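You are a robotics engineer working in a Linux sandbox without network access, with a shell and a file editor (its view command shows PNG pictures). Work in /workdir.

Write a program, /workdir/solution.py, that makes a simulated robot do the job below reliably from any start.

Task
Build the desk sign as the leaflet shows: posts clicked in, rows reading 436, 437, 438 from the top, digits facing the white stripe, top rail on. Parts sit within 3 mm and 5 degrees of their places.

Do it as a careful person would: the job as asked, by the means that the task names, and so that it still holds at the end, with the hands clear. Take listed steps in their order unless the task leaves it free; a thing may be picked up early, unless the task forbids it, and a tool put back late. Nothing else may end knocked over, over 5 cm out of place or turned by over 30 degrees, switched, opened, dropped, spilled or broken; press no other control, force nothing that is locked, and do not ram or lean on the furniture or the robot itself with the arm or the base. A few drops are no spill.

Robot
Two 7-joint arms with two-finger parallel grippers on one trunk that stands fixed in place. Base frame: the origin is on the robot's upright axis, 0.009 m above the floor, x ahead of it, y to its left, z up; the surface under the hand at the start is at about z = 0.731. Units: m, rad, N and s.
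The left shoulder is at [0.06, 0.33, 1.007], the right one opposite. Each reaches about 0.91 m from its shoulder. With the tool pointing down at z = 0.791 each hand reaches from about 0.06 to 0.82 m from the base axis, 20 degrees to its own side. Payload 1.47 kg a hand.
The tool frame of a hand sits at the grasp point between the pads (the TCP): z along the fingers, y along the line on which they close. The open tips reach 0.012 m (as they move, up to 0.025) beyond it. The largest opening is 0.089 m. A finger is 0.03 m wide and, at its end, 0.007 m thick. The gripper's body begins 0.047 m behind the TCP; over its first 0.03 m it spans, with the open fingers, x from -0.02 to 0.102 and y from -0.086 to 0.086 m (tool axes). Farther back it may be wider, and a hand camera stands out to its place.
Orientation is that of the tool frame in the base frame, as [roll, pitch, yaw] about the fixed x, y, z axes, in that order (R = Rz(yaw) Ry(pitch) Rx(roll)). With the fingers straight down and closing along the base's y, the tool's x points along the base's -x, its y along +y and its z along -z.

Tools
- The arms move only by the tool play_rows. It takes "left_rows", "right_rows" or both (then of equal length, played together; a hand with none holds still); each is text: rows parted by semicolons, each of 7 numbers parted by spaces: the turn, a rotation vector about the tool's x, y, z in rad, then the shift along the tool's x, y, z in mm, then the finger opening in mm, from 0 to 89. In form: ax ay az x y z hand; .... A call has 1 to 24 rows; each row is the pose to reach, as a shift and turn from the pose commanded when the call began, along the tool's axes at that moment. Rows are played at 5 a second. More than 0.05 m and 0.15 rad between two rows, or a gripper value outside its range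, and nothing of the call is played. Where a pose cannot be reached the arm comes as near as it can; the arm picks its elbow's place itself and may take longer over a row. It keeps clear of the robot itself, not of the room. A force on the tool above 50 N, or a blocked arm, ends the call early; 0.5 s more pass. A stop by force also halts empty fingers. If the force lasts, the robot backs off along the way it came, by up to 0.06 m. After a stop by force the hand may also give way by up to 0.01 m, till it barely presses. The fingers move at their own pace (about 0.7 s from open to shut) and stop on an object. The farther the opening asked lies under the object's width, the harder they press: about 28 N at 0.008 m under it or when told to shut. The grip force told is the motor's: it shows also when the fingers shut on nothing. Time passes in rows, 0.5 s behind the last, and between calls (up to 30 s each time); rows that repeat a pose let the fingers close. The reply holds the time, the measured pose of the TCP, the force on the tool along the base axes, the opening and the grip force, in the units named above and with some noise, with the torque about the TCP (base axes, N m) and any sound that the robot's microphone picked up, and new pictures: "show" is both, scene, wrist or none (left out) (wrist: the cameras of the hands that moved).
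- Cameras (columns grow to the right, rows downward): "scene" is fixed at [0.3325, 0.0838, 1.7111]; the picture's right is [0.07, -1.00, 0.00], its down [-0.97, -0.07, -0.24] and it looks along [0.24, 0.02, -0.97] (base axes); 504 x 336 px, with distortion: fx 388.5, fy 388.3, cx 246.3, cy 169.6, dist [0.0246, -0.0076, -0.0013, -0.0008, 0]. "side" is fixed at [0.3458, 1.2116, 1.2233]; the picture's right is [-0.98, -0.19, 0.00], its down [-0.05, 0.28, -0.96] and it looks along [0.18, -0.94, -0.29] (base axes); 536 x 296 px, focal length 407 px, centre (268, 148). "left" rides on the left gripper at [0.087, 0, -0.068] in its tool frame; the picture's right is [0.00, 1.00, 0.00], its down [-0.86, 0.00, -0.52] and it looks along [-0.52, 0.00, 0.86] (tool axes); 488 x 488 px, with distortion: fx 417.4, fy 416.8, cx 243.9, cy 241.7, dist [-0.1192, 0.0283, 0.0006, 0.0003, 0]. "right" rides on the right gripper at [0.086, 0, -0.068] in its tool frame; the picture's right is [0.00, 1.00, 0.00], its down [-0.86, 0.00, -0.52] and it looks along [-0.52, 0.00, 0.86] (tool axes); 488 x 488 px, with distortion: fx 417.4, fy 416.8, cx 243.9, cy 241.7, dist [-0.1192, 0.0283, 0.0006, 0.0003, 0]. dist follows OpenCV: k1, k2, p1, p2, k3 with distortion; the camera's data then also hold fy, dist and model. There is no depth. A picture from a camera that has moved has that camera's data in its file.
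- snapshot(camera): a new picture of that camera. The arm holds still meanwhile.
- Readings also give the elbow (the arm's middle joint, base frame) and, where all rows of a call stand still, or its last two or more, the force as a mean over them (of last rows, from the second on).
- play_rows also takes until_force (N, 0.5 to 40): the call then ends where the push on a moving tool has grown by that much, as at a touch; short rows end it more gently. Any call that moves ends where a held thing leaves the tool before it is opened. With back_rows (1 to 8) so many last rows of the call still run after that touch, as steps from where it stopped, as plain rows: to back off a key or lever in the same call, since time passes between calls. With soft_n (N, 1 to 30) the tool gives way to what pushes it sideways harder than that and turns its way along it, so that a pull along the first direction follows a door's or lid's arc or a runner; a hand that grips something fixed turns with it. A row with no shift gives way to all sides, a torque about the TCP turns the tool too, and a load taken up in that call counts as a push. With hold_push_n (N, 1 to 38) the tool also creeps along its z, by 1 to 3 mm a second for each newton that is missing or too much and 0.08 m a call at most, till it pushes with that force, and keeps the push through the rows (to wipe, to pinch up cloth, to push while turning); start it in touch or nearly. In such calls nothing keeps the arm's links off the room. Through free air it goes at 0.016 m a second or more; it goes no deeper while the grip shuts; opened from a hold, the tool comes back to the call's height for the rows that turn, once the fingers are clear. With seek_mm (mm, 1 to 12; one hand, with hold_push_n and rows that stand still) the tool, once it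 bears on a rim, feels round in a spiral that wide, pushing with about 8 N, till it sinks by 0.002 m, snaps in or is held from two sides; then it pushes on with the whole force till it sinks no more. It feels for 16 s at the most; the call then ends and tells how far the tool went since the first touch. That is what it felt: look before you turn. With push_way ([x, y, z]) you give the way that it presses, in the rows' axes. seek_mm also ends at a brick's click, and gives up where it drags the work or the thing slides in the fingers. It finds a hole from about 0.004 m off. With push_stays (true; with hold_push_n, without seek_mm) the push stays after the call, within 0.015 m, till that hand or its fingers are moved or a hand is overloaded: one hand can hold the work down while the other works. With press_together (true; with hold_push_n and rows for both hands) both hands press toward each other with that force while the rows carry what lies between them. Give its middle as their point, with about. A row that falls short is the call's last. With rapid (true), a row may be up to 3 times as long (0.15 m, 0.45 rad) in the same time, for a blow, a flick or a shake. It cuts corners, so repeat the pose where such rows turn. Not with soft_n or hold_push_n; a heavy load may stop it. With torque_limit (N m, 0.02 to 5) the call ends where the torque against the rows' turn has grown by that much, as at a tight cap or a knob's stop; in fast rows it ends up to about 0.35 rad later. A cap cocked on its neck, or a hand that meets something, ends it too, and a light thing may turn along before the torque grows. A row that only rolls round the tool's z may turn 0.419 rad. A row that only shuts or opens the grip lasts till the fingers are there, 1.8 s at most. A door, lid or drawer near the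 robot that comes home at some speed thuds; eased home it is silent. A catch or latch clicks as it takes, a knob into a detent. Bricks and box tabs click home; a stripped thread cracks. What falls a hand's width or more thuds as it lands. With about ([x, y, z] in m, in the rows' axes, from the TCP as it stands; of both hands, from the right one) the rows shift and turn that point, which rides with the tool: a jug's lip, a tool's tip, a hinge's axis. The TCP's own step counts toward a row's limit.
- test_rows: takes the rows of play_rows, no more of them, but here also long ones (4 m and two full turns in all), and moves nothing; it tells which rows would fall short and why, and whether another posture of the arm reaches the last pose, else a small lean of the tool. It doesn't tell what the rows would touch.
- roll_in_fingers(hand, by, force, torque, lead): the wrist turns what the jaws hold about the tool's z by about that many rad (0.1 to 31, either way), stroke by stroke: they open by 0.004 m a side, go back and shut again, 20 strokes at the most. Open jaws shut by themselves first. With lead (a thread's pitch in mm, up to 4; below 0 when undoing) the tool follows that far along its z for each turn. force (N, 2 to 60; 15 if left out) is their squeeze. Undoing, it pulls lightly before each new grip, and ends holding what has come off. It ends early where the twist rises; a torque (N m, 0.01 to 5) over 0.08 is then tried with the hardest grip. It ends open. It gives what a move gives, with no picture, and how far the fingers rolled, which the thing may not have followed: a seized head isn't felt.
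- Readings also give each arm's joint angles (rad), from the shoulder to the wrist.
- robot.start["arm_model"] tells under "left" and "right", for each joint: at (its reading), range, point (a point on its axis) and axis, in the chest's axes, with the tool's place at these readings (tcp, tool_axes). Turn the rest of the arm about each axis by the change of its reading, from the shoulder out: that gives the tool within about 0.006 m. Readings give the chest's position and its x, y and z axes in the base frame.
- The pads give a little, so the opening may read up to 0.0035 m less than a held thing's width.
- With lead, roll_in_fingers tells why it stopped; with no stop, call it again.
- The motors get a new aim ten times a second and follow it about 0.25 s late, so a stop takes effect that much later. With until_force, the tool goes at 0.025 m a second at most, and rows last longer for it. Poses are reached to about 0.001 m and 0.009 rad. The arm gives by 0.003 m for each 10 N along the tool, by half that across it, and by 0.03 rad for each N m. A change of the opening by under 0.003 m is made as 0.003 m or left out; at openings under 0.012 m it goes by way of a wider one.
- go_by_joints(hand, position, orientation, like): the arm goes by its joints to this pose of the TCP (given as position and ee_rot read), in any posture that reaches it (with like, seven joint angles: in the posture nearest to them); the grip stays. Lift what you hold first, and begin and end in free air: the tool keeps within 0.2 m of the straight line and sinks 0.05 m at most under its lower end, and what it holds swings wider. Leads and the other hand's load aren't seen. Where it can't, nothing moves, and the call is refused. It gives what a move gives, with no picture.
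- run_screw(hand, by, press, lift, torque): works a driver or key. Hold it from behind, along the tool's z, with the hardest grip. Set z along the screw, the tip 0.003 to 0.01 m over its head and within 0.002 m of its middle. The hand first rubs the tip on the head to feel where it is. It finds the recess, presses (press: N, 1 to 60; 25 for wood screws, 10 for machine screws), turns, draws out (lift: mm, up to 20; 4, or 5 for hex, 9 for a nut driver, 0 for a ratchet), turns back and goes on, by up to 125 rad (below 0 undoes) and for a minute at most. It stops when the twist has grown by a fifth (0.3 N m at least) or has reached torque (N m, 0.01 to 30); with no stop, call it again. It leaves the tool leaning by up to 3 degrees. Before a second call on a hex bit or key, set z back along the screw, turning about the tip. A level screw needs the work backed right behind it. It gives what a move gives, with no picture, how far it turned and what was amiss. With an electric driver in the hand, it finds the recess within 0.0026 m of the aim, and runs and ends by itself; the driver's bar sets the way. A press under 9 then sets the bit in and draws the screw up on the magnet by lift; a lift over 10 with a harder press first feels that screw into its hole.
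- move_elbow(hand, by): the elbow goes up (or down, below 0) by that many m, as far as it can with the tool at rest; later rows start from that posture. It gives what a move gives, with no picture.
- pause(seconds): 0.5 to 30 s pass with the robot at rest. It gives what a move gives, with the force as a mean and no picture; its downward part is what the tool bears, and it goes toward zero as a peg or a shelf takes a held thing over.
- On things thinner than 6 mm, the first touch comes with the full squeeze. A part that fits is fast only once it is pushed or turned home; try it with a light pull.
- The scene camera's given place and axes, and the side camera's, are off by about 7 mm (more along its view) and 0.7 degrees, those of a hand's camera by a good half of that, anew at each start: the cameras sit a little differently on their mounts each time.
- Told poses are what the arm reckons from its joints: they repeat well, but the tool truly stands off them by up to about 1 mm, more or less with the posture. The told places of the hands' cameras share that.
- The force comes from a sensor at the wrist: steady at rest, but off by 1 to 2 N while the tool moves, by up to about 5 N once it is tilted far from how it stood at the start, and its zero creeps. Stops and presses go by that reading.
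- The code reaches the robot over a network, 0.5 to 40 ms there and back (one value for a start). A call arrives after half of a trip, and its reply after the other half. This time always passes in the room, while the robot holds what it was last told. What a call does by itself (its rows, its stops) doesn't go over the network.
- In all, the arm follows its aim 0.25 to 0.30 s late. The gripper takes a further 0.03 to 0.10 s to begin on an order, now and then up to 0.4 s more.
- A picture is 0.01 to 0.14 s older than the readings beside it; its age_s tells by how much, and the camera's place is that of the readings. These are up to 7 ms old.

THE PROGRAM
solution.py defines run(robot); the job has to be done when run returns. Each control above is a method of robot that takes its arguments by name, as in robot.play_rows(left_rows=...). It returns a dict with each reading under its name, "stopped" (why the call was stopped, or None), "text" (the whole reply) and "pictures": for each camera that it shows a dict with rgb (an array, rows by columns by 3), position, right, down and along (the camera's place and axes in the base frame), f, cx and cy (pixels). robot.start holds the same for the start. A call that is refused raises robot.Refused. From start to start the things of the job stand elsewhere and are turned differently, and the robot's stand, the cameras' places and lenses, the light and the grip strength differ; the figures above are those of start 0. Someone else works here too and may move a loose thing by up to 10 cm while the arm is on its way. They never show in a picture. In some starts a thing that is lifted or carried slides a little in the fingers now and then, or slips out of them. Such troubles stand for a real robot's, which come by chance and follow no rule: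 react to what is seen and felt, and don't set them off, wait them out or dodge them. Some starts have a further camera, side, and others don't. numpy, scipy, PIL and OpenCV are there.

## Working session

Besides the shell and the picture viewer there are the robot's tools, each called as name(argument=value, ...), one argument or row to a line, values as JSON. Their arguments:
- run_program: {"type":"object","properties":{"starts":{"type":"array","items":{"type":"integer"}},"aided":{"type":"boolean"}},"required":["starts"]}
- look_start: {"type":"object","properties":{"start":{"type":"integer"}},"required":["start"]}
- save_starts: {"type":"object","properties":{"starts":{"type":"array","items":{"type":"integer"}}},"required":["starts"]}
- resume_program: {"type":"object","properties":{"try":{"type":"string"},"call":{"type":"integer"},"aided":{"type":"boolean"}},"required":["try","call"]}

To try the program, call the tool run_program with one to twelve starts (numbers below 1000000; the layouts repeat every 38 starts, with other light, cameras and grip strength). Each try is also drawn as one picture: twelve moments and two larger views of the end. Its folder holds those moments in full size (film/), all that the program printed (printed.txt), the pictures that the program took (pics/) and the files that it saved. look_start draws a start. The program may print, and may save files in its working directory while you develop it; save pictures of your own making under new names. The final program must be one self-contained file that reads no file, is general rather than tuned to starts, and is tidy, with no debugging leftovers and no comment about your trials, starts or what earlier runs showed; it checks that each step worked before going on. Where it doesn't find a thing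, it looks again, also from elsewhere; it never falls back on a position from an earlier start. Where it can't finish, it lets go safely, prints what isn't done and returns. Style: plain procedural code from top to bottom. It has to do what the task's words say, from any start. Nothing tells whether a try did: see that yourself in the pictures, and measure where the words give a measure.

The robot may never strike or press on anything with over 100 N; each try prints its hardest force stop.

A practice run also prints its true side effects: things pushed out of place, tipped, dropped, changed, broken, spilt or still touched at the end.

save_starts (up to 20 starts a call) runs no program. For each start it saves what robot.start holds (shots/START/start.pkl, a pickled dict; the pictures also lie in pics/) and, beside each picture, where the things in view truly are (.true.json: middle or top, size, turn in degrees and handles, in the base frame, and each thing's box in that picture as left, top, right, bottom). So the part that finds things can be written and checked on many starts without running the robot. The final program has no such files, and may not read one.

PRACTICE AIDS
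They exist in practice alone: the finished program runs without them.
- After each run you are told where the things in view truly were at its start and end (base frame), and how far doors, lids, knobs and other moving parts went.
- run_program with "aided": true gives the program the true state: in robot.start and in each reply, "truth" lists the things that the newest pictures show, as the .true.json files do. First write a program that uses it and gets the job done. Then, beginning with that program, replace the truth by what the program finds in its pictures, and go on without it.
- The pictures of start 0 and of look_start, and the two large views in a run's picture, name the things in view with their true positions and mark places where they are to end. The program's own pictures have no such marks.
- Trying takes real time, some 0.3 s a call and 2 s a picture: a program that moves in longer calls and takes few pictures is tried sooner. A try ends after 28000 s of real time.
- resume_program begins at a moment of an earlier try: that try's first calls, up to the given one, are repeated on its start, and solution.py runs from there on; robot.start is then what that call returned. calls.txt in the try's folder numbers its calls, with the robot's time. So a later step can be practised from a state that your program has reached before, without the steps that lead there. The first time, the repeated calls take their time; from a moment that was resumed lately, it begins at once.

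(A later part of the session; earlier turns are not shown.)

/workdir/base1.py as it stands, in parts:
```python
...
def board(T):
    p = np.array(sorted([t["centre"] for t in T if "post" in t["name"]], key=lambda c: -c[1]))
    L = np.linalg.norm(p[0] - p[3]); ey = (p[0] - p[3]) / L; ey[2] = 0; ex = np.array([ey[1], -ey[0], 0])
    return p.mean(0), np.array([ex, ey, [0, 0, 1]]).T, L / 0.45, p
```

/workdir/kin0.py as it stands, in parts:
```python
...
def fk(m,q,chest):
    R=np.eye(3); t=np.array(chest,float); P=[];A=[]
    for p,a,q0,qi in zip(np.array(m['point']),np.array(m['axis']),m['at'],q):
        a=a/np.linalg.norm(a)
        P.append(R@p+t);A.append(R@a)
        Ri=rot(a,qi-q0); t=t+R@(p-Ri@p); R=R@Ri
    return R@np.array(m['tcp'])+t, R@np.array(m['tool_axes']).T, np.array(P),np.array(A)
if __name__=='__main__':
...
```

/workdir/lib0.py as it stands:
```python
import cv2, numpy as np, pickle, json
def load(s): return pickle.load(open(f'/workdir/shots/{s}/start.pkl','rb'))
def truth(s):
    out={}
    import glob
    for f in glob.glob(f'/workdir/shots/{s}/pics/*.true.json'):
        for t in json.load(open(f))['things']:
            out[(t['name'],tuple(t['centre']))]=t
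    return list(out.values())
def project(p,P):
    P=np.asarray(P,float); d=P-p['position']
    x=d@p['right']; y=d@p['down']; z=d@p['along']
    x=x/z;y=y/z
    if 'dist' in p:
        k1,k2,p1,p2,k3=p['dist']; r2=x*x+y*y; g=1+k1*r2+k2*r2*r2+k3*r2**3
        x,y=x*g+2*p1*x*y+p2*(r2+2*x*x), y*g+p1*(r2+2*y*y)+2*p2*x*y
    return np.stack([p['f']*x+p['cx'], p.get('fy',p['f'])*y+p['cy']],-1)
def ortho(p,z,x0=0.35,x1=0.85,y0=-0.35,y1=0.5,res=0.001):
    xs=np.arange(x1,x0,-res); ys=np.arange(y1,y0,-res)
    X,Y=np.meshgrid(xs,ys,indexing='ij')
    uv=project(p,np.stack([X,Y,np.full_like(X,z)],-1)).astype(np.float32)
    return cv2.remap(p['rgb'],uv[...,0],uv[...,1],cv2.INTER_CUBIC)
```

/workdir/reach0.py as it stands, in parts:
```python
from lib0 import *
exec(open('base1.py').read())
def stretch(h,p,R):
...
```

View /workdir/v/a.png

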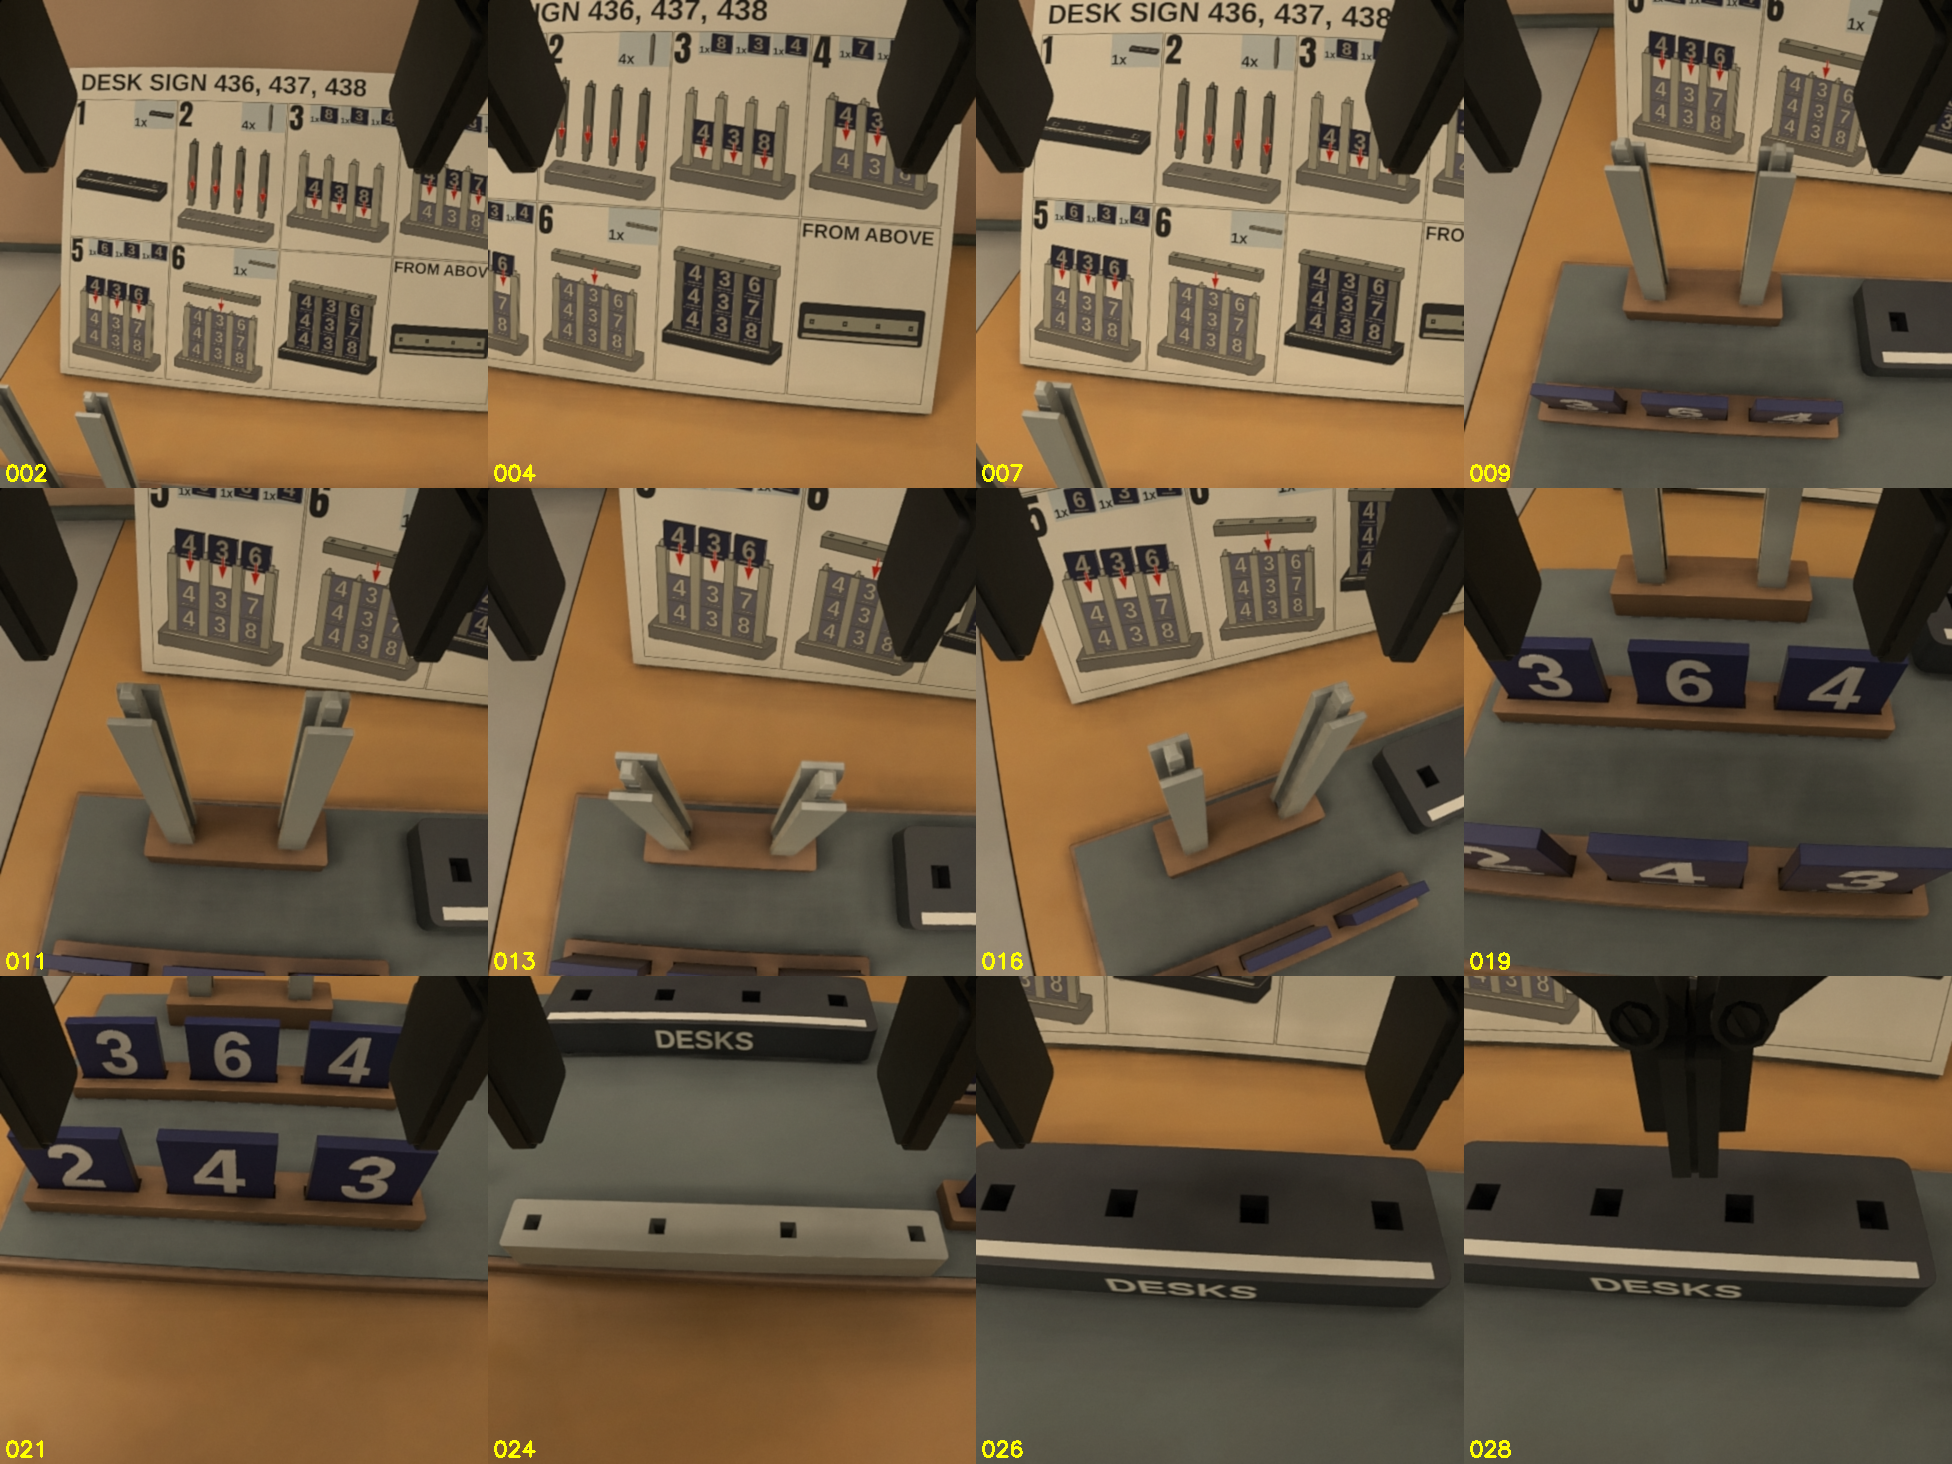

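```bash
cd /workdir; python - <<'E'
from lib0 import *
from kin0 import fk
np.set_printoptions(precision=4,suppress=True,linewidth=200)
st=load(0)
print([k for k in st])
for h in ('left','right'):
    m=st['arm_model'][h]; print(m['range'])
    p,R,P,A=fk(m,np.zeros(7),st['chest position']); print(p,R,np.c_[P,A],sep='\n')
print({k:(v if k!='rgb' else v.shape) for k,v in st['pictures']['left'].items()})
E
grep -h -E "LOST|SLID" runs/010_start{0,14,17,22}/printed.txt | cut -c1-150; head -30 runs/006_start38/calls.txt | cut -c1-200
```

```text
['stopped', 'text', 't', 'left_position', 'left_ee_rot', 'left_contact_force', 'left_wrist_torque', 'left_gripper_width', 'left_grip_force', 'left_joint angles', 'left_elbow', 'right_position', 'right_ee_rot', 'right_contact_force', 'right_wrist_torque', 'right_gripper_width', 'right_grip_force', 'right_joint angles', 'right_elbow', 'chest position', 'chest axes', 'pictures', 'arm_model']
[[-3.05433, 3.05433], [-2.02458, 2.05949], [-3.05433, 3.05433], [-0.05236, 3.15905], [-3.05433, 3.05433], [-1.65806, 3.10669], [-3.05433, 3.05433]]
[-0.0408  0.3299  1.8893]
[[-1.      0.      0.0001]
 [-0.     -1.      0.    ]
 [ 0.0001  0.      1.    ]]
[[ 0.06    0.3299  1.0069  0.      0.     -1.    ]
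 [ 0.06    0.3299  1.0069  0.      1.      0.    ]
 [ 0.0601  0.3299  1.2999 -0.0001 -0.     -1.    ]
 [ 0.1125  0.3299  1.2999 -0.      1.     -0.    ]
 [ 0.0351  0.3299  1.6425 -0.     -0.     -1.    ]
 [ 0.0351  0.3299  1.6425  0.      1.     -0.    ]
 [-0.0409  0.3299  1.7395 -0.0001 -0.     -1.    ]]
[[-3.05433, 3.05433], [-2.02458, 2.05949], [-3.05433, 3.05433], [-0.05236, 3.15905], [-3.05433, 3.05433], [-1.65806, 3.10669], [-3.05433, 3.05433]]
[-0.0413 -0.3301  1.8892]
[[-1.     -0.0001 -0.0001]
 [ 0.0001 -1.     -0.    ]
 [-0.0001 -0.      1.    ]]
[[ 0.06   -0.3301  1.0069  0.      0.      1.    ]
 [ 0.06   -0.3301  1.0069  0.0001  1.      0.    ]
 [ 0.06   -0.3301  1.2999 -0.     -0.      1.    ]
 [ 0.1125 -0.3301  1.2999  0.0001  1.      0.    ]
 [ 0.0349 -0.3301  1.6423 -0.0001  0.      1.    ]
 [ 0.0349 -0.3301  1.6423  0.0001  1.     -0.    ]
 [-0.0412 -0.3301  1.7394 -0.0001 -0.      1.    ]]
{'position': array([0.3023, 0.2491, 1.1265]), 'right': array([-0.0009,  1.    ,  0.001 ]), 'down': array([0.8559, 0.0003, 0.5172]), 'along': array([ 0.5172,  0.0013, -0.8559]), 'f': 417.4, 'cx': 243.9, 'cy': 241.7, 'fy': 416.8, 'dist': array([-0.1192,  0.0283,  0.0006,  0.0003,  0.    ]), 'model': 'radial', 'age_s': 0.032, 'rgb': (488, 488, 3)}
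LOST 1 after 3.0
SLID2 3 from [-0.4 -0.3 26. ] to (array([-0.5, -0.1, 28.3]), 0, -93.0)
SLID2 5 from [-0.3  0.1 25.8] to (array([-0.5,  0.3, 28. ]), 0, -93.0)
SLID 6 from [-0.5 -0.1 26.1] to (array([-1. ,  0.5, 28.7]), 0, -93.0)
SLID2 6 from [-0.5 -0.1 26.1] to (array([-1.5,  0.2, 31. ]), 1, -93.0)
SLID 8 from [-0.3  0.4 25.8] to (array([-1.4,  0.1, 30.4]), 1, -93.0)
SLID2 8 from [-0.3  0.4 25.8] to (array([-1.9, -0.1, 29.6]), 1, -93.0)
SLID2 12 from [ 0.   0.3 26.8] to (array([ 0.3, -0.2, 30.2]), 3, -93.0)
SLID 0 from [-1.3  0.2 28.1] to (array([-2.8, -0.2, 33.6]), 0, -85.0)
SLID2 0 from [-1.3  0.2 28.1] to (array([-3.5, -0.4, 37.5]), 0, -85.0)
SLID2 3 from [ 0.  -0.1 28.2] to (array([-3. ,  0.5, 38.7]), 2, -85.0)
SLID2 4 from [-0.3 -1.2 28.1] to (array([-2.7,  0.3, 36.4]), 2, -85.0)
SLID2 10 from [-1.1 -1.  28. ] to (array([-3.1, -0.7, 33.6]), 0, -85.0)
LOST 11 after 7.1
LOST 0 after 1.4
SLID2 4 from [-0.2 -0.5 26.8] to (array([-1.4,  0.3, 29.4]), 0, -87.0)
SLID 2 from [-1.  -0.2 26.2] to (array([-2. ,  0.4, 32.6]), 0, -90.0)
SLID2 2 from [-1.  -0.2 26.2] to (array([-2.3, -0.4, 32.5]), 0, -90.0)
SLID 4 from [-0.5 -0.4 26.1] to (array([-2.2, -0.2, 32.3]), 0, -90.0)
SLID2 4 from [-0.5 -0.4 26.1] to (array([-2.7, -0.3, 34.2]), 0, -90.0)
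SLID 7 from [-1.  -0.8 26.8] to (array([-6.5, -0.3, 44. ]), 9, -90.0)
SLID2 7 from [-1.  -0.8 26.8] to (array([-6.8,  0.6, 43.4]), 11, -90.0)
1 2.3 s play_rows
2 3.7 s play_rows
3 4.9 s play_rows
4 6.0 s play_rows
5 8.2 s play_rows
6 10.0 s play_rows
7 10.7 s play_rows
8 10.8 s snapshot
9 15.5 s play_rows
10 15.5 s snapshot
11 32.7 s play_rows
12 32.7 s snapshot
13 34.1 s play_rows
14 35.1 s play_rows
15 35.1 s snapshot
16 36.8 s play_rows
17 38.2 s play_rows
18 39.3 s play_rows
19 40.5 s play_rows
20 42.0 s play_rows
21 42.9 s play_rows
22 43.7 s play_rows
23 43.7 s snapshot
24 48.8 s play_rows
25 48.8 s snapshot
26 65.9 s play_rows
27 66.0 s snapshot
28 67.4 s play_rows
29 68.3 s play_rows
30 68.3 s snapshot
```

```bash
cd /workdir; python - <<'E'
import cv2,numpy as np
from lib0 import *
exec(open('base1.py').read())
ims=[]
for s in range(38):
    st=load(s); o,B,sc,p=board(truth(s))
    im=ortho(st['pictures']['scene'],0.75,o[0]-0.33,o[0]+0.2,o[1]-0.42,o[1]+0.42,0.0025)
    im=cv2.resize(im[...,::-1],(336,212)); cv2.putText(im,str(s),(3,205),0,0.7,(0,255,255),2); ims.append(im)
ims+= [ims[0]*0]*2
cv2.imwrite('v/a.png',np.vstack([np.hstack(ims[i:i+5]) for i in range(0,40,5)]))
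E
```

```text
(no output)
```

View /workdir/v/a.png

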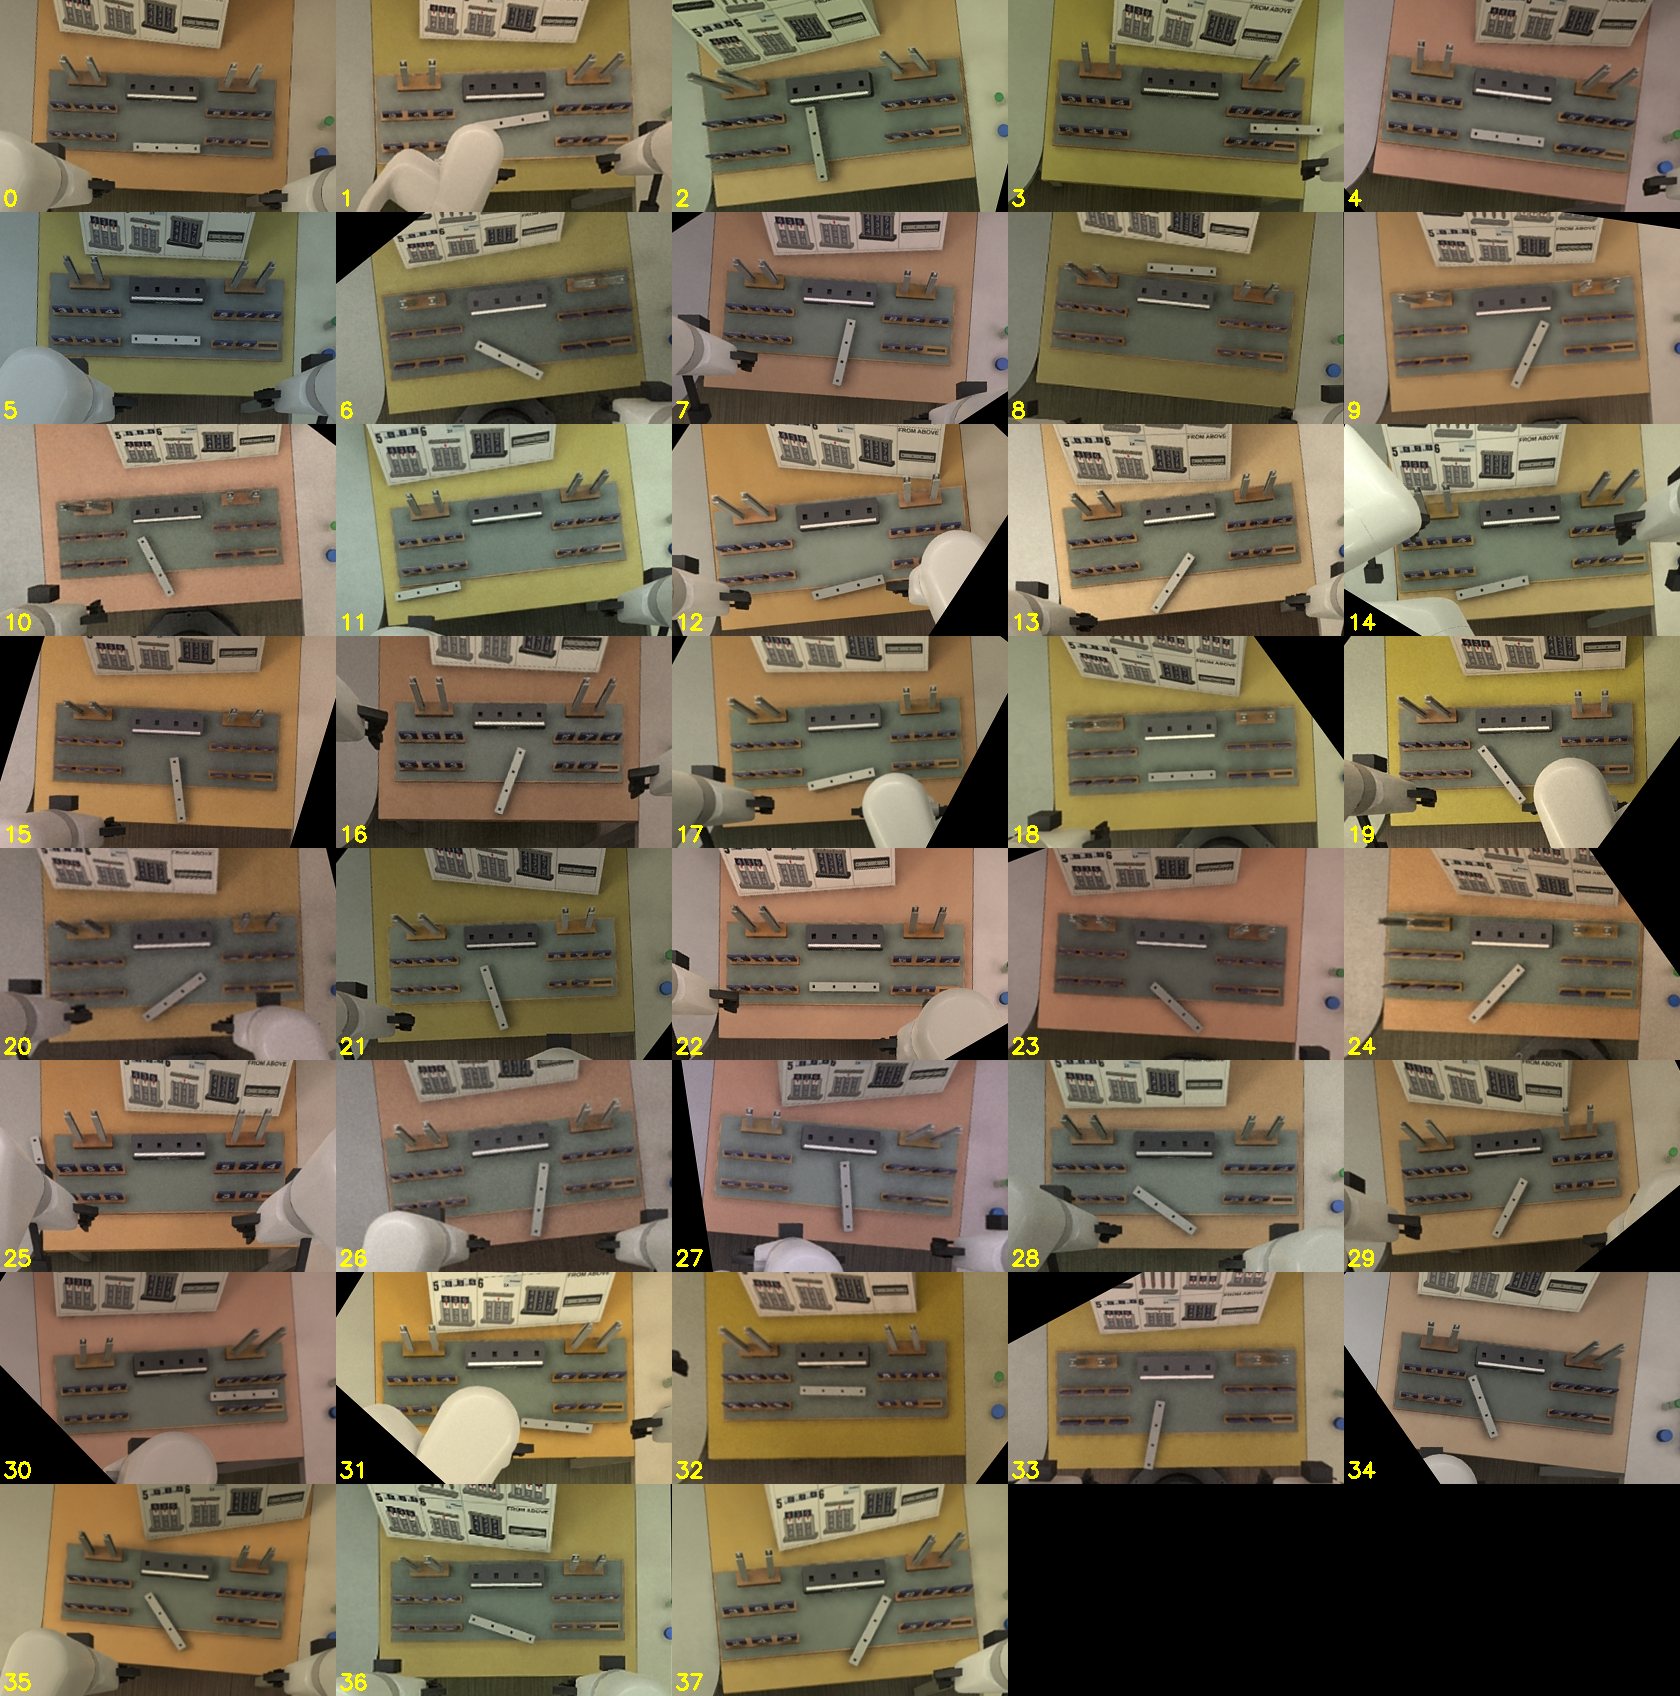

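```bash
mkdir -p /workdir/src && cd /workdir/src && cat > a_head.py <<'E'
"""Builds the desk sign: four posts, three rows of digit tiles, the top rail."""
import itertools
from types import SimpleNamespace

import cv2
import numpy as np
from scipy import ndimage
from scipy.spatial.transform import Rotation

MM = 0.001
HANDS = ("left", "right")
SIDE = {"left": 1, "right": -1}
OTHER = {"left": "right", "right": "left"}
X, Y, Z = np.eye(3)

# All that is known at the moment: the robot, its readings, the kit and the parts.
now = SimpleNamespace()


class Trouble(Exception):
    """A step did not work out; the caller looks again and has another go."""


# ---------------------------------------------------------------- geometry

def frame(position=(0, 0, 0), rotation=np.eye(3)):
    """4 x 4 poses from positions and rotation matrices (single or stacked)."""
    position, rotation = np.asarray(position, float), np.asarray(rotation, float)
    pose = np.zeros(np.broadcast_shapes(position.shape[:-1], rotation.shape[:-2]) + (4, 4))
    pose[..., :3, :3], pose[..., :3, 3], pose[..., 3, 3] = rotation, position, 1
    return pose


def spin(vector):
    """Rotation matrices from rotation vectors."""
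    vector = np.asarray(vector, float)
    return Rotation.from_rotvec(vector.reshape(-1, 3)).as_matrix().reshape(vector.shape + (3,))


def turn(axis, degrees):
    return frame(rotation=spin(np.multiply.outer(np.radians(degrees), axis)))


def apply(pose, points):
    return points @ np.swapaxes(pose[..., :3, :3], -1, -2) + (pose[..., None, :3, 3] if pose.ndim > 2 else pose[:3, 3])


def nudged(pose, twist):
    """The pose shifted by twist[:3] and turned about its origin by twist[3:], in base axes."""
    return frame(pose[..., :3, 3] + twist[..., :3], spin(twist[..., 3:]) @ pose[..., :3, :3])


def difference(pose, reference):
    """The twist that nudges the reference onto the pose."""
    relative = pose[..., :3, :3] @ np.swapaxes(reference[..., :3, :3], -1, -2)
    angles = Rotation.from_matrix(relative.reshape(-1, 3, 3)).as_rotvec().reshape(relative.shape[:-1])
    return np.concatenate([pose[..., :3, 3] - reference[..., :3, 3], angles], -1)


def raised(pose, height):
    return frame(np.multiply.outer(height, Z)) @ pose


def length(vectors):
    return np.linalg.norm(vectors, axis=-1)


def unit(vectors):
    return vectors / np.maximum(length(vectors), 1e-12)[..., None]


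def blocks(spans, scale=1.0):
    """Boxes as (poses, half sizes) from rows of x0, x1, y0, y1, z0, z1 in mm."""
    spans = np.reshape(spans, (-1, 3, 2)) * MM * scale
    return frame(spans.mean(2)), np.abs(spans[..., 1] - spans[..., 0]) / 2


def placed(pose, boxes):
    return pose[..., None, :, :] @ boxes[0], boxes[1]


def joined(groups):
    return np.concatenate([g[0] for g in groups], -3), np.concatenate([g[1] for g in groups])


def clearance(boxes, obstacles, far=0.04):
    """Least gap between each stacked set of boxes and the obstacles; below 0 they overlap."""
    (poses, halves), (fixed, sizes) = boxes, obstacles
    poses = poses.reshape(-1, len(halves), 4, 4)
    gaps = np.full(len(poses), far)
    extent = np.einsum("nbij,bj->nbi", np.abs(poses[..., :3, :3]), halves)
    for pose, size in zip(fixed, sizes):
        apart = np.abs(poses[..., :3, 3] - pose[:3, 3]) - extent - np.abs(pose[:3, :3]) @ size
        n, b = np.nonzero(apart.max(-1) < gaps.clip(0)[:, None])
        if len(n):
            local = np.linalg.inv(pose) @ poses[n, b]
            own = np.swapaxes(local[:, :3, :3], 1, 2)
            crossed = unit(np.cross(own[:, :, None], np.eye(3)).reshape(-1, 9, 3) + 1e-9)
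            axes = np.concatenate([own, np.broadcast_to(np.eye(3), own.shape), crossed], 1)
            reach = np.abs(axes) @ size + (np.abs(axes @ local[:, :3, :3]) * halves[b, None]).sum(-1)
            np.minimum.at(gaps, n, (np.abs(axes @ local[:, :3, 3:])[..., 0] - reach).max(1))
    return gaps


def hidden(eye, points, boxes, slack=0.0):
    """Which points have a box between them and the eye."""
    inverse = np.linalg.inv(boxes[0])
    origin, halves = apply(inverse, eye[None]), boxes[1][:, None] + slack
    rays = apply(inverse, points) - origin + 1e-12
    low, high = (-halves - origin) / rays, (halves - origin) / rays
    enter, leave = np.minimum(low, high).max(-1), np.maximum(low, high).min(-1)
    return ((enter < leave) & (enter < 1) & (leave > 0)).any(0)


E
cat > b_robot.py <<'E'
# ---------------------------------------------------------------- the arms

REST = np.array([0.5, -0.3, -0.5, 1.7, -0.2, 1.5, -1.2])    # elbow up and a little outward
OPEN = 0.088


def tool(hand):
    angles = Rotation.from_euler("xyz", now.readings[hand + "_ee_rot"])
    return frame(now.readings[hand + "_position"], angles.as_matrix())


def joints(hand):
    return np.array(now.readings[hand + "_joint angles"])


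def opening(hand):
    return float(np.clip(now.readings[hand + "_gripper_width"], 0, OPEN))


def tip_depth(gap):
    """How far the finger tips reach beyond the TCP at an opening."""
    return np.sqrt(0.055 ** 2 - (gap / 2 - 0.009) ** 2) - 0.030


def hand_boxes(gap):
    """The gripper with its camera and wrist, in the tool frame."""
    inner, tip = gap / 2 / MM, tip_depth(gap) / MM
    fingers = [(-x, x, s * (inner + y0), s * (inner + y1), tip - z1, tip - z0)
               for x, y0, y1, z0, z1 in ((15, 0, 6, 0, 38), (8, 6, 13, 6, 40), (16, 3, 20, 38, 55), (16, 3, 41, 51, 100))
               for s in (1, -1)]
    return blocks(fingers + [(-24, 24, -54, 54, -75, -47), (-38, 38, -54, 54, -150, -70), (67, 107, -17, 17, -88, -46),
                             (-57, 80, -22, 22, -122, -76), (-46, 46, -46, 46, -295, -150)])


def chain(hand, angles):
    """Tool poses, joint points and joint axes for stacked joint angles."""
    model = now.robot.start["arm_model"][hand]
    pose = frame(np.tile(now.readings["chest position"], (len(angles), 1)), np.transpose(now.readings["chest axes"]))
    points, axes = [], []
    for k, (point, axis) in enumerate(zip(np.array(model["point"]), unit(np.array(model["axis"])))):
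        points.append(pose[:, :3, :3] @ point + pose[:, :3, 3])
        axes.append(pose[:, :3, :3] @ axis)
        rotation = spin(np.outer(angles[:, k] - model["at"][k], axis))
        pose = pose @ frame(point - rotation @ point, rotation)
    return pose @ frame(model["tcp"], np.transpose(model["tool_axes"])), np.stack(points, 1), np.stack(axes, 1)


def link_boxes(hand, angles):
    """Upper arm and forearm as boxes in the base frame."""
    points = chain(hand, angles)[1]
    start, end = points[:, [0, 3]], points[:, [3, 5]]
    along = unit(end - start)
    across = unit(np.cross(along, Y + 1e-3))
    halves = np.c_[length(end - start)[0] / 2 + 0.05, np.full((2, 2), 0.055)]
    return frame((start + end) / 2, np.stack([along, across, np.cross(along, across)], -1)), halves


def arm_boxes(hand):
    links = link_boxes(hand, joints(hand)[None])
    return joined([placed(tool(hand), hand_boxes(opening(hand))), (links[0][0], links[1])])


def postures(hand, poses, seeds=None):
    """Joint angles for stacked tool poses, and the room (rad) they leave to the joints' limits."""
    limits = np.array(now.robot.start["arm_model"][hand]["range"])
    limits[3, 0] = 0.5                                           # the arm is straight here
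    angles = np.tile(REST, (len(poses), 1)) if seeds is None else np.array(seeds)
    for step in range(22):
        reached, points, axes = chain(hand, angles)
        if step == 0 and seeds is None:
            swing = np.einsum("nij,nik->njk", reached[:, :3, :3], poses[:, :3, :3])
            roll = np.arctan2(swing[:, 1, 0] - swing[:, 0, 1], swing[:, 0, 0] + swing[:, 1, 1])
            angles[:, 6] += roll * np.sum(axes[:, 6] * reached[:, :3, 2], -1)
            continue
        angles[:, 6] = (angles[:, 6] + np.pi) % (2 * np.pi) - np.pi if seeds is None else angles[:, 6]
        error = difference(poses, reached) * [1, 1, 1, 0.3, 0.3, 0.3]
        jacobian = np.concatenate([np.cross(axes, reached[:, None, :3, 3] - points), 0.3 * axes], -1)
        pull = (REST - angles) * [0.1, 0, 0.4, 0, 0.1, 0, 0] * (step < 16)
        normal = np.swapaxes(jacobian, 1, 2) @ jacobian + 2e-4 * np.eye(6)
        change = pull + (jacobian @ np.linalg.solve(normal, (error - (pull[:, None] @ jacobian)[:, 0])[..., None]))[..., 0]
        angles += change / np.maximum(1, np.abs(change).max(1, keepdims=True) / 0.5)
        angles[:, :6] = angles[:, :6].clip(*limits[:6].T)
    room = np.minimum(angles - limits[:, 0], limits[:, 1] - angles).min(1)
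    return angles, np.where(length(error) < 0.002, room, -1.0)


def note(reply):
    """Keeps the readings of a reply and any click in it."""
    now.readings = reply
    now.clicked |= any(word in line for line in reply["text"].splitlines() if "heard" in line for word in ("snap", "click"))
    return reply


def play(hand, steps, gap=None, **options):
    """Plays poses given in the tool frame as it stands; tells whether the call ran to its end."""
    now.gap[hand] = now.gap[hand] if gap is None else gap
    rows = [[*twist[3:], *twist[:3] / MM, now.gap[hand] / MM] for twist in difference(steps, np.eye(4))]
    text = "; ".join(" ".join("%.4f" % value for value in row) for row in rows)
    try:
        reply = note(now.robot.play_rows(**{hand + "_rows": text}, **options))
    except now.robot.Refused as refusal:
        raise Trouble("move refused: %s" % refusal)
    if now.held is not None and now.held.hand == hand and opening(hand) < now.held.width - 0.003:
        now.held.pose, now.held = None, None
        raise Trouble("the part left the fingers")
    return not reply["stopped"]


def grip(hand, gap):
    play(hand, np.eye(4)[None], gap)


def line(start, end, count):
    return nudged(start, np.outer(np.arange(1, count + 1) / count, difference(end, start)))


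def follow(hand, path, **options):
    """Plays a list of base-frame poses, in as many calls as that takes."""
    for chunk in np.array_split(path, -(-len(path) // 20)):
        if not play(hand, np.linalg.inv(tool(hand)) @ chunk, **options):
            return False
    return True


def row_count(start, end, stride):
    twist = difference(end, start)
    return int(max(length(twist[:3]) / stride, length(twist[3:]) / 0.12)) + 1


def move(hand, goal, stride=0.02, **options):
    """Straight to the goal in rows of the given length."""
    return follow(hand, line(tool(hand), goal, row_count(tool(hand), goal, stride)), **options)


def carried_boxes(hand):
    """The hand and what it holds, in the tool frame."""
    boxes = hand_boxes(opening(hand))
    if now.held is not None and now.held.hand == hand:
        boxes = joined([boxes, placed(now.held.in_hand, now.held.shape.boxes)])
    return boxes


def route(hand, goal, posture):
    """Legs of a free path to the goal: up, across with the wrist turning the way its joints do, and down."""
    start, boxes = tool(hand), carried_boxes(hand)
    obstacles = joined([scene_boxes(now.held), arm_boxes(OTHER[hand])])
    margin = min(0.012, clearance(placed(np.array([start, goal]), boxes), obstacles).min() - 0.002)
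    count = max(row_count(start, goal, 0.035), int(np.abs(posture - joints(hand)).max() / 0.11) + 1)
    share = np.linspace(0, 1, count + 1)[:, None]
    seeds = joints(hand) + share * (posture - joints(hand))
    middle = chain(hand, seeds)[0][:, :3, :3]
    middle[0], middle[-1] = start[:3, :3], goal[:3, :3]
    low = min(start[2, 3], goal[2, 3])
    for rise, back in itertools.product((0, 0.02, 0.05, 0.08, 0.12, 0.16, 0.2, 0.25, 0.3), (0, 0.06, 0.14)):
        first, last = (raised(pose, max(0, low + rise - pose[2, 3])) for pose in (start, goal))
        bow = back * np.minimum(1, 4 * np.minimum(share, 1 - share)) * X
        across = frame(first[:3, 3] + share * (last - first)[:3, 3] - bow, middle)
        corners = [start, *across, goal]
        dense = np.concatenate([line(a, b, row_count(a, b, 0.012)) for a, b in zip(corners, corners[1:])])
        gaps = clearance(placed(dense, boxes), obstacles)
        near_end = np.minimum(length(dense[:, :3, 3] - start[:3, 3]), length(dense[:, :3, 3] - goal[:3, 3]))
        if (gaps < np.minimum(0.015, margin + 0.2 * near_end)).any():
            continue
        angles, room = postures(hand, across, seeds)
        if room.min() > 0 and clearance(link_boxes(hand, angles), obstacles).min() > 0:
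            legs = [[start, first], list(across), [last, goal]]
            return [np.concatenate([line(a, b, row_count(a, b, 0.04)) for a, b in zip(leg, leg[1:])])
                    for leg in legs if np.abs(leg[0] - leg[-1]).max() > 1e-4 or len(leg) > 2]
    return None


def travel(hand, goal, posture=None):
    """Takes the hand to the goal through free air."""
    legs = route(hand, goal, postures(hand, goal[None])[0][0] if posture is None else posture)
    if legs is None:
        raise Trouble("no free way for the %s hand" % hand)
    for leg in legs:
        if not follow(hand, leg):
            raise Trouble("the %s hand was stopped on its way" % hand)
    miss = difference(goal, tool(hand))
    if length(miss[:3]) > 0.01 or length(miss[3:]) > 0.06:
        raise Trouble("the %s hand fell short" % hand)


def parking(hand):
    return frame([0.30, 0.42 * SIDE[hand], now.table + 0.36]) @ turn(Z, 60 * SIDE[hand]) @ turn(Y, 180)


def go_home(hand):
    """By the joints to the parking place, which also unwinds the arm."""
    goal = parking(hand)
    angles = Rotation.from_matrix(goal[:3, :3]).as_euler("xyz")
    try:
        note(now.robot.go_by_joints(hand=hand, position=goal[:3, 3].tolist(), orientation=angles.tolist(),
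                                    like=postures(hand, goal[None])[0][0].tolist()))
    except now.robot.Refused:
        return False
    return True


def park(hand):
    if length(difference(parking(hand), tool(hand))) > 0.05:
        travel(hand, parking(hand))
    if np.abs(joints(hand) - postures(hand, parking(hand)[None])[0][0]).max() > 0.5:
        go_home(hand)


E
cd /workdir && cat > t1.py <<'E'
from lib0 import load
import time
exec(open('src/a_head.py').read()); exec(open('src/b_robot.py').read())
np.set_printoptions(precision=2,suppress=True,linewidth=200)
st=load(0); now.robot=SimpleNamespace(start=st); now.readings=st; now.table=0.731
for h in HANDS:
    print(postures(h,parking(h)[None]), postures(h,tool(h)[None]), joints(h))
for pos in ([0.6,0.1,0.9],[0.74,0.1,0.92],[0.5,0.35,0.78],[0.55,-0.15,0.78]):
  for lean in (0,-30):
    P=frame(pos)@turn(Y,lean)@turn(Z,np.arange(-180,180,45))@turn(Y,180)
    t=time.time();q,r=postures('left',P);print(pos,lean,round(time.time()-t,3),r,q[:,6],q[4])
P=np.tile(P,(100,1,1));t=time.time();postures('left',P);print(time.time()-t)
E
python t1.py
```

```text
(array([[ 0.46, -0.9 , -0.46,  2.29, -0.36,  1.68, -1.98]]), array([0.87])) (array([[ 0.76, -0.53, -0.4 ,  2.22, -0.2 ,  1.41, -2.7 ]]), array([0.35])) [ 1.07 -0.62 -0.61  2.21 -0.34  1.46 -2.56]
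(array([[ 0.46, -0.9 , -0.46,  2.29, -0.36,  1.68, -1.98]]), array([0.87])) (array([[ 0.98, -0.42, -0.33,  2.11, -0.13,  1.43, -2.45]]), array([0.61])) [ 1.02 -0.42 -0.37  2.11 -0.15  1.43 -2.43]
[0.6, 0.1, 0.9] 0 0.006 [1.13 1.13 1.13 0.42 0.19 0.97 1.13 1.13] [ 0.27  1.06  1.84  2.63 -2.87 -2.08 -1.3  -0.51] [ 0.73  0.48 -0.4   1.63  0.2   1.07 -2.87]
[0.6, 0.1, 0.9] -30 0.006 [ 1.01  1.01  0.69 -0.08  0.7   1.01  1.01  1.01] [ 0.79  1.58  2.36 -3.14 -2.35 -1.57 -0.78  0.01] [ 0.84  0.25 -0.43  2.15 -0.39  0.31 -2.35]
[0.74, 0.1, 0.92] 0 0.006 [-1. -1. -1. -1. -1. -1. -1. -1.] [ 0.29  1.08  1.86  2.65 -2.85 -2.06 -1.28 -0.49] [ 0.36  1.22 -0.28  0.5   0.27  1.67 -2.85]
[0.74, 0.1, 0.92] -30 0.006 [1.06 1.06 1.06 0.33 0.28 1.06 1.06 1.06] [ 0.37  1.15  1.94  2.72 -2.77 -1.99 -1.2  -0.42] [ 0.67  0.62 -0.39  1.56  0.05  0.51 -2.77]
[0.5, 0.35, 0.78] 0 0.006 [0.81 0.81 0.81 0.81 0.12 0.49 0.81 0.81] [-0.21  0.57  1.36  2.14  2.93 -2.57 -1.78 -1.  ] [ 0.43  0.27 -0.47  2.35  0.23  0.56  2.93]
[0.5, 0.35, 0.78] -30 0.006 [0.45 0.45 0.45 0.29 0.32 0.45 0.45 0.45] [ 0.41  1.19  1.98  2.76 -2.73 -1.95 -1.16 -0.38] [ 0.29  0.26 -0.47  2.71 -0.53 -0.38 -2.73]
[0.55, -0.15, 0.78] 0 0.006 [0.59 0.59 0.59 0.05 0.56 0.59 0.59 0.59] [ 0.64  1.43  2.22  3.   -2.5  -1.71 -0.93 -0.14] [ 0.95  1.01 -0.3   1.09  0.29  1.08 -2.5 ]
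[0.55, -0.15, 0.78] -30 0.006 [1.11 1.03 0.25 0.36 1.11 1.11 1.11 1.11] [ 1.23  2.02  2.81 -2.69 -1.91 -1.12 -0.34  0.45] [ 1.13  0.81 -0.35  1.61 -0.37  0.45 -1.91]
0.06698465347290039
```

```bash
cd /workdir/src && cat > d_cam.py <<'E'
# ---------------------------------------------------------------- cameras

def camera_pose(picture):
    axes = np.transpose([picture["right"], picture["down"], picture["along"]])
    return frame(picture["position"], Rotation.from_matrix(axes).as_matrix())


def photo(name):
    """A new picture with its camera's data and the arms as they stood."""
    picture = now.robot.snapshot(camera=name)["pictures"][name]
    return make_view(name, picture)


def make_view(name, picture):
    colours = np.log(cv2.GaussianBlur(picture["rgb"].astype(np.float32), (0, 0), 0.6) + 12)
    return SimpleNamespace(name=name, rgb=picture["rgb"], colours=colours, told=camera_pose(picture),
                           pose=camera_pose(picture) @ now.mount.get(name, np.eye(4)),
                           focal=np.array([picture["f"], picture.get("fy", picture["f"])]),
                           centre=np.array([picture["cx"], picture["cy"]]), lens=picture.get("dist", np.zeros(5)),
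                           arms=joined([arm_boxes(hand) for hand in HANDS]), own=name in HANDS)


def project(view, points):
    """Pixels of base-frame points; what lies far outside the view lands outside the picture."""
    local = (points - view.pose[:3, 3]) @ view.pose[:3, :3]
    x, y = np.moveaxis((local[..., :2] / np.maximum(local[..., 2:], 1e-3)).clip(-1.1, 1.1), -1, 0)
    k1, k2, p1, p2, k3 = view.lens
    r2 = x * x + y * y
    gain = 1 + r2 * (k1 + r2 * (k2 + r2 * k3))
    bent = np.stack([x * gain + 2 * p1 * x * y + p2 * (r2 + 2 * x * x), y * gain + p1 * (r2 + 2 * y * y) + 2 * p2 * x * y], -1)
    return bent * view.focal + view.centre


def inside(view, pixels, border=3):
    return ((pixels > border) & (pixels < np.array(view.rgb.shape[1::-1]) - 1 - border)).all(-1)


def sample(image, pixels):
    """Image values at a two-dimensional array of pixels."""
    return cv2.remap(image, pixels.astype(np.float32), None, cv2.INTER_LINEAR, borderMode=cv2.BORDER_REPLICATE)


def vantage(hand, target, bearing, slope, distance, must_see=None):
    """Takes a hand's camera as near as may be to a view of the target and returns the picture.

    The bearing is that of the camera from the target (0: on the robot's side, 90: left of it),
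    the slope is its angle from straight above.
    """
    options = np.array(list(itertools.product((0, -15, 15, -30, 30, -50, 50), (0, -10, 10, -20), (1, 1.25, 1.6), range(-180, 180, 20))))
    axes = turn(Z, -bearing - options[:, 0]) @ turn(Y, 180 - slope - options[:, 1]) @ turn(Z, 90 + options[:, 3])
    cameras = frame(target) @ axes @ frame(np.outer(-distance * options[:, 2], Z))
    poses = cameras @ np.linalg.inv(now.camera[hand])
    tilt = np.degrees(np.arccos(-poses[:, 2, 2]))
    keep = tilt < 58
    poses, cameras, options, tilt = poses[keep], cameras[keep], options[keep], tilt[keep]
    angles, room = postures(hand, poses)
    cost = (np.abs(options[:, 0]) / 20 + np.abs(options[:, 1]) / 10 + 4 * (options[:, 2] - 1) + tilt / 60
            + 0.25 * np.abs(angles - joints(hand)).max(1) + 2 * np.maximum(0, 0.6 - room) + np.maximum(0, 0.4 - angles[:, 5]))
    scene, other = scene_boxes(), arm_boxes(OTHER[hand])
    free = (clearance(placed(poses, hand_boxes(OPEN)), joined([scene, other])) > 0.03) & (room > 0.3)
    free &= clearance(link_boxes(hand, angles), joined([scene, other])) > 0.015
    ranked = np.nonzero(free)[0][np.argsort(cost[free])][:150]
    if must_see is not None:
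        blocked = [hidden(cameras[k, :3, 3], must_see, joined([scene, other]), -0.002).mean() for k in ranked]
        ranked = ranked[np.argsort(cost[ranked] + 6 * np.array(blocked))]
    if opening(hand) < OPEN - 0.01:
        now.gap[hand] = OPEN
    for k in ranked[:6]:
        if route(hand, poses[k], angles[k]) is not None:
            travel(hand, poses[k], angles[k])
            return photo(hand)
    raise Trouble("no place for the %s camera" % hand)


E
cat > /workdir/exp_survey.py <<'E'
import pickle
FIX = [(-165,45,-300,300,-32,-22),(-29,29,-95,95,-22,0),(-135,-45,110,290,-22,20),(-135,-45,-290,-110,-22,20),(8,28,150,240,-22,125),(8,28,-240,-150,-22,125),(110,200,-300,300,-32,260),(-900,900,-900,900,-200,-32)]
def scene_boxes(skip=None):
    return placed(now.board, blocks(FIX, now.scale))
def run(robot):
    np.set_printoptions(precision=2,suppress=True,linewidth=200)
    now.robot, now.readings, now.held, now.clicked = robot, robot.start, None, False
    now.gap = {h: OPEN for h in HANDS}; now.mount = {h: np.eye(4) for h in HANDS}
    now.camera = {h: np.linalg.inv(tool(h)) @ camera_pose(robot.start["pictures"][h]) for h in HANDS}
    now.table = 0.731
    T = robot.start["truth"]
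    for h in HANDS:
        if not go_home(h): print("refused", h)
    shots = []
    def keep(v, tag):
        d = dict(vars(v)); del d["colours"]; d["tag"] = tag; d["tool"] = {h: tool(h) for h in HANDS}; d["q"] = {h: joints(h) for h in HANDS}
        shots.append(d)
    r = robot.snapshot(camera="scene"); keep(make_view("scene", r["pictures"]["scene"]), "scene")
    T = list({(t["name"], tuple(t["centre"])): t for t in T + r["truth"]}.values())
    p = np.array(sorted([t["centre"] for t in T if "post" in t["name"]], key=lambda c: -c[1]))
    L = length(p[0] - p[3]); ey = (p[0] - p[3]) / L; ey[2] = 0
    now.scale = L / 0.45
    now.board = frame(p.mean(0), np.array([np.cross(ey, Z), ey, Z]).T) @ frame(np.array([-0.018, 0, -0.0502]) * now.scale)
    at = lambda *v: apply(now.board, np.array(v) * MM * now.scale)
    worst = 0
    for h in HANDS:
        s = SIDE[h]
        for tag, tgt, b, sl, d in (("first", np.array([0.62, 0.1 + 0.05 * s, 0.75]), 20 * s, 25, 0.46), ("wide", at(-90, 130 * s, -20), 60 * s, 25, 0.40),
                                   ("digits", at(-85, 200 * s, 0), 0, 52, 0.25), ("cal1", at(-20, 30 * s, 0), 35 * s, 50, 0.25),
                                   ("cal2", at(-20, 0, 0), -60 * s, 30, 0.24), ("cal3", at(-10, 60 * s, 0), 120 * s, 15, 0.27)):
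            try:
                keep(vantage(h, tgt, b, sl, d), tag)
                q = postures(h, tool(h)[None])[0][0]
                worst = max(worst, np.abs(q - joints(h)).max())
                shots[-1]["qik"] = q
            except Trouble as e:
                print(h, tag, e)
        park(h)
    print("worst", round(worst, 2), "t", now.readings["t"])
    pickle.dump(dict(shots=shots, truth=T, board=now.board, scale=now.scale, start={k: v for k, v in robot.start.items() if k != "pictures"}, camera=now.camera), open("shots.pkl", "wb"))
E
cd /workdir; cat src/a_head.py src/b_robot.py src/d_cam.py exp_survey.py > solution.py; python -c "import solution"
```

```text
(no output)
```

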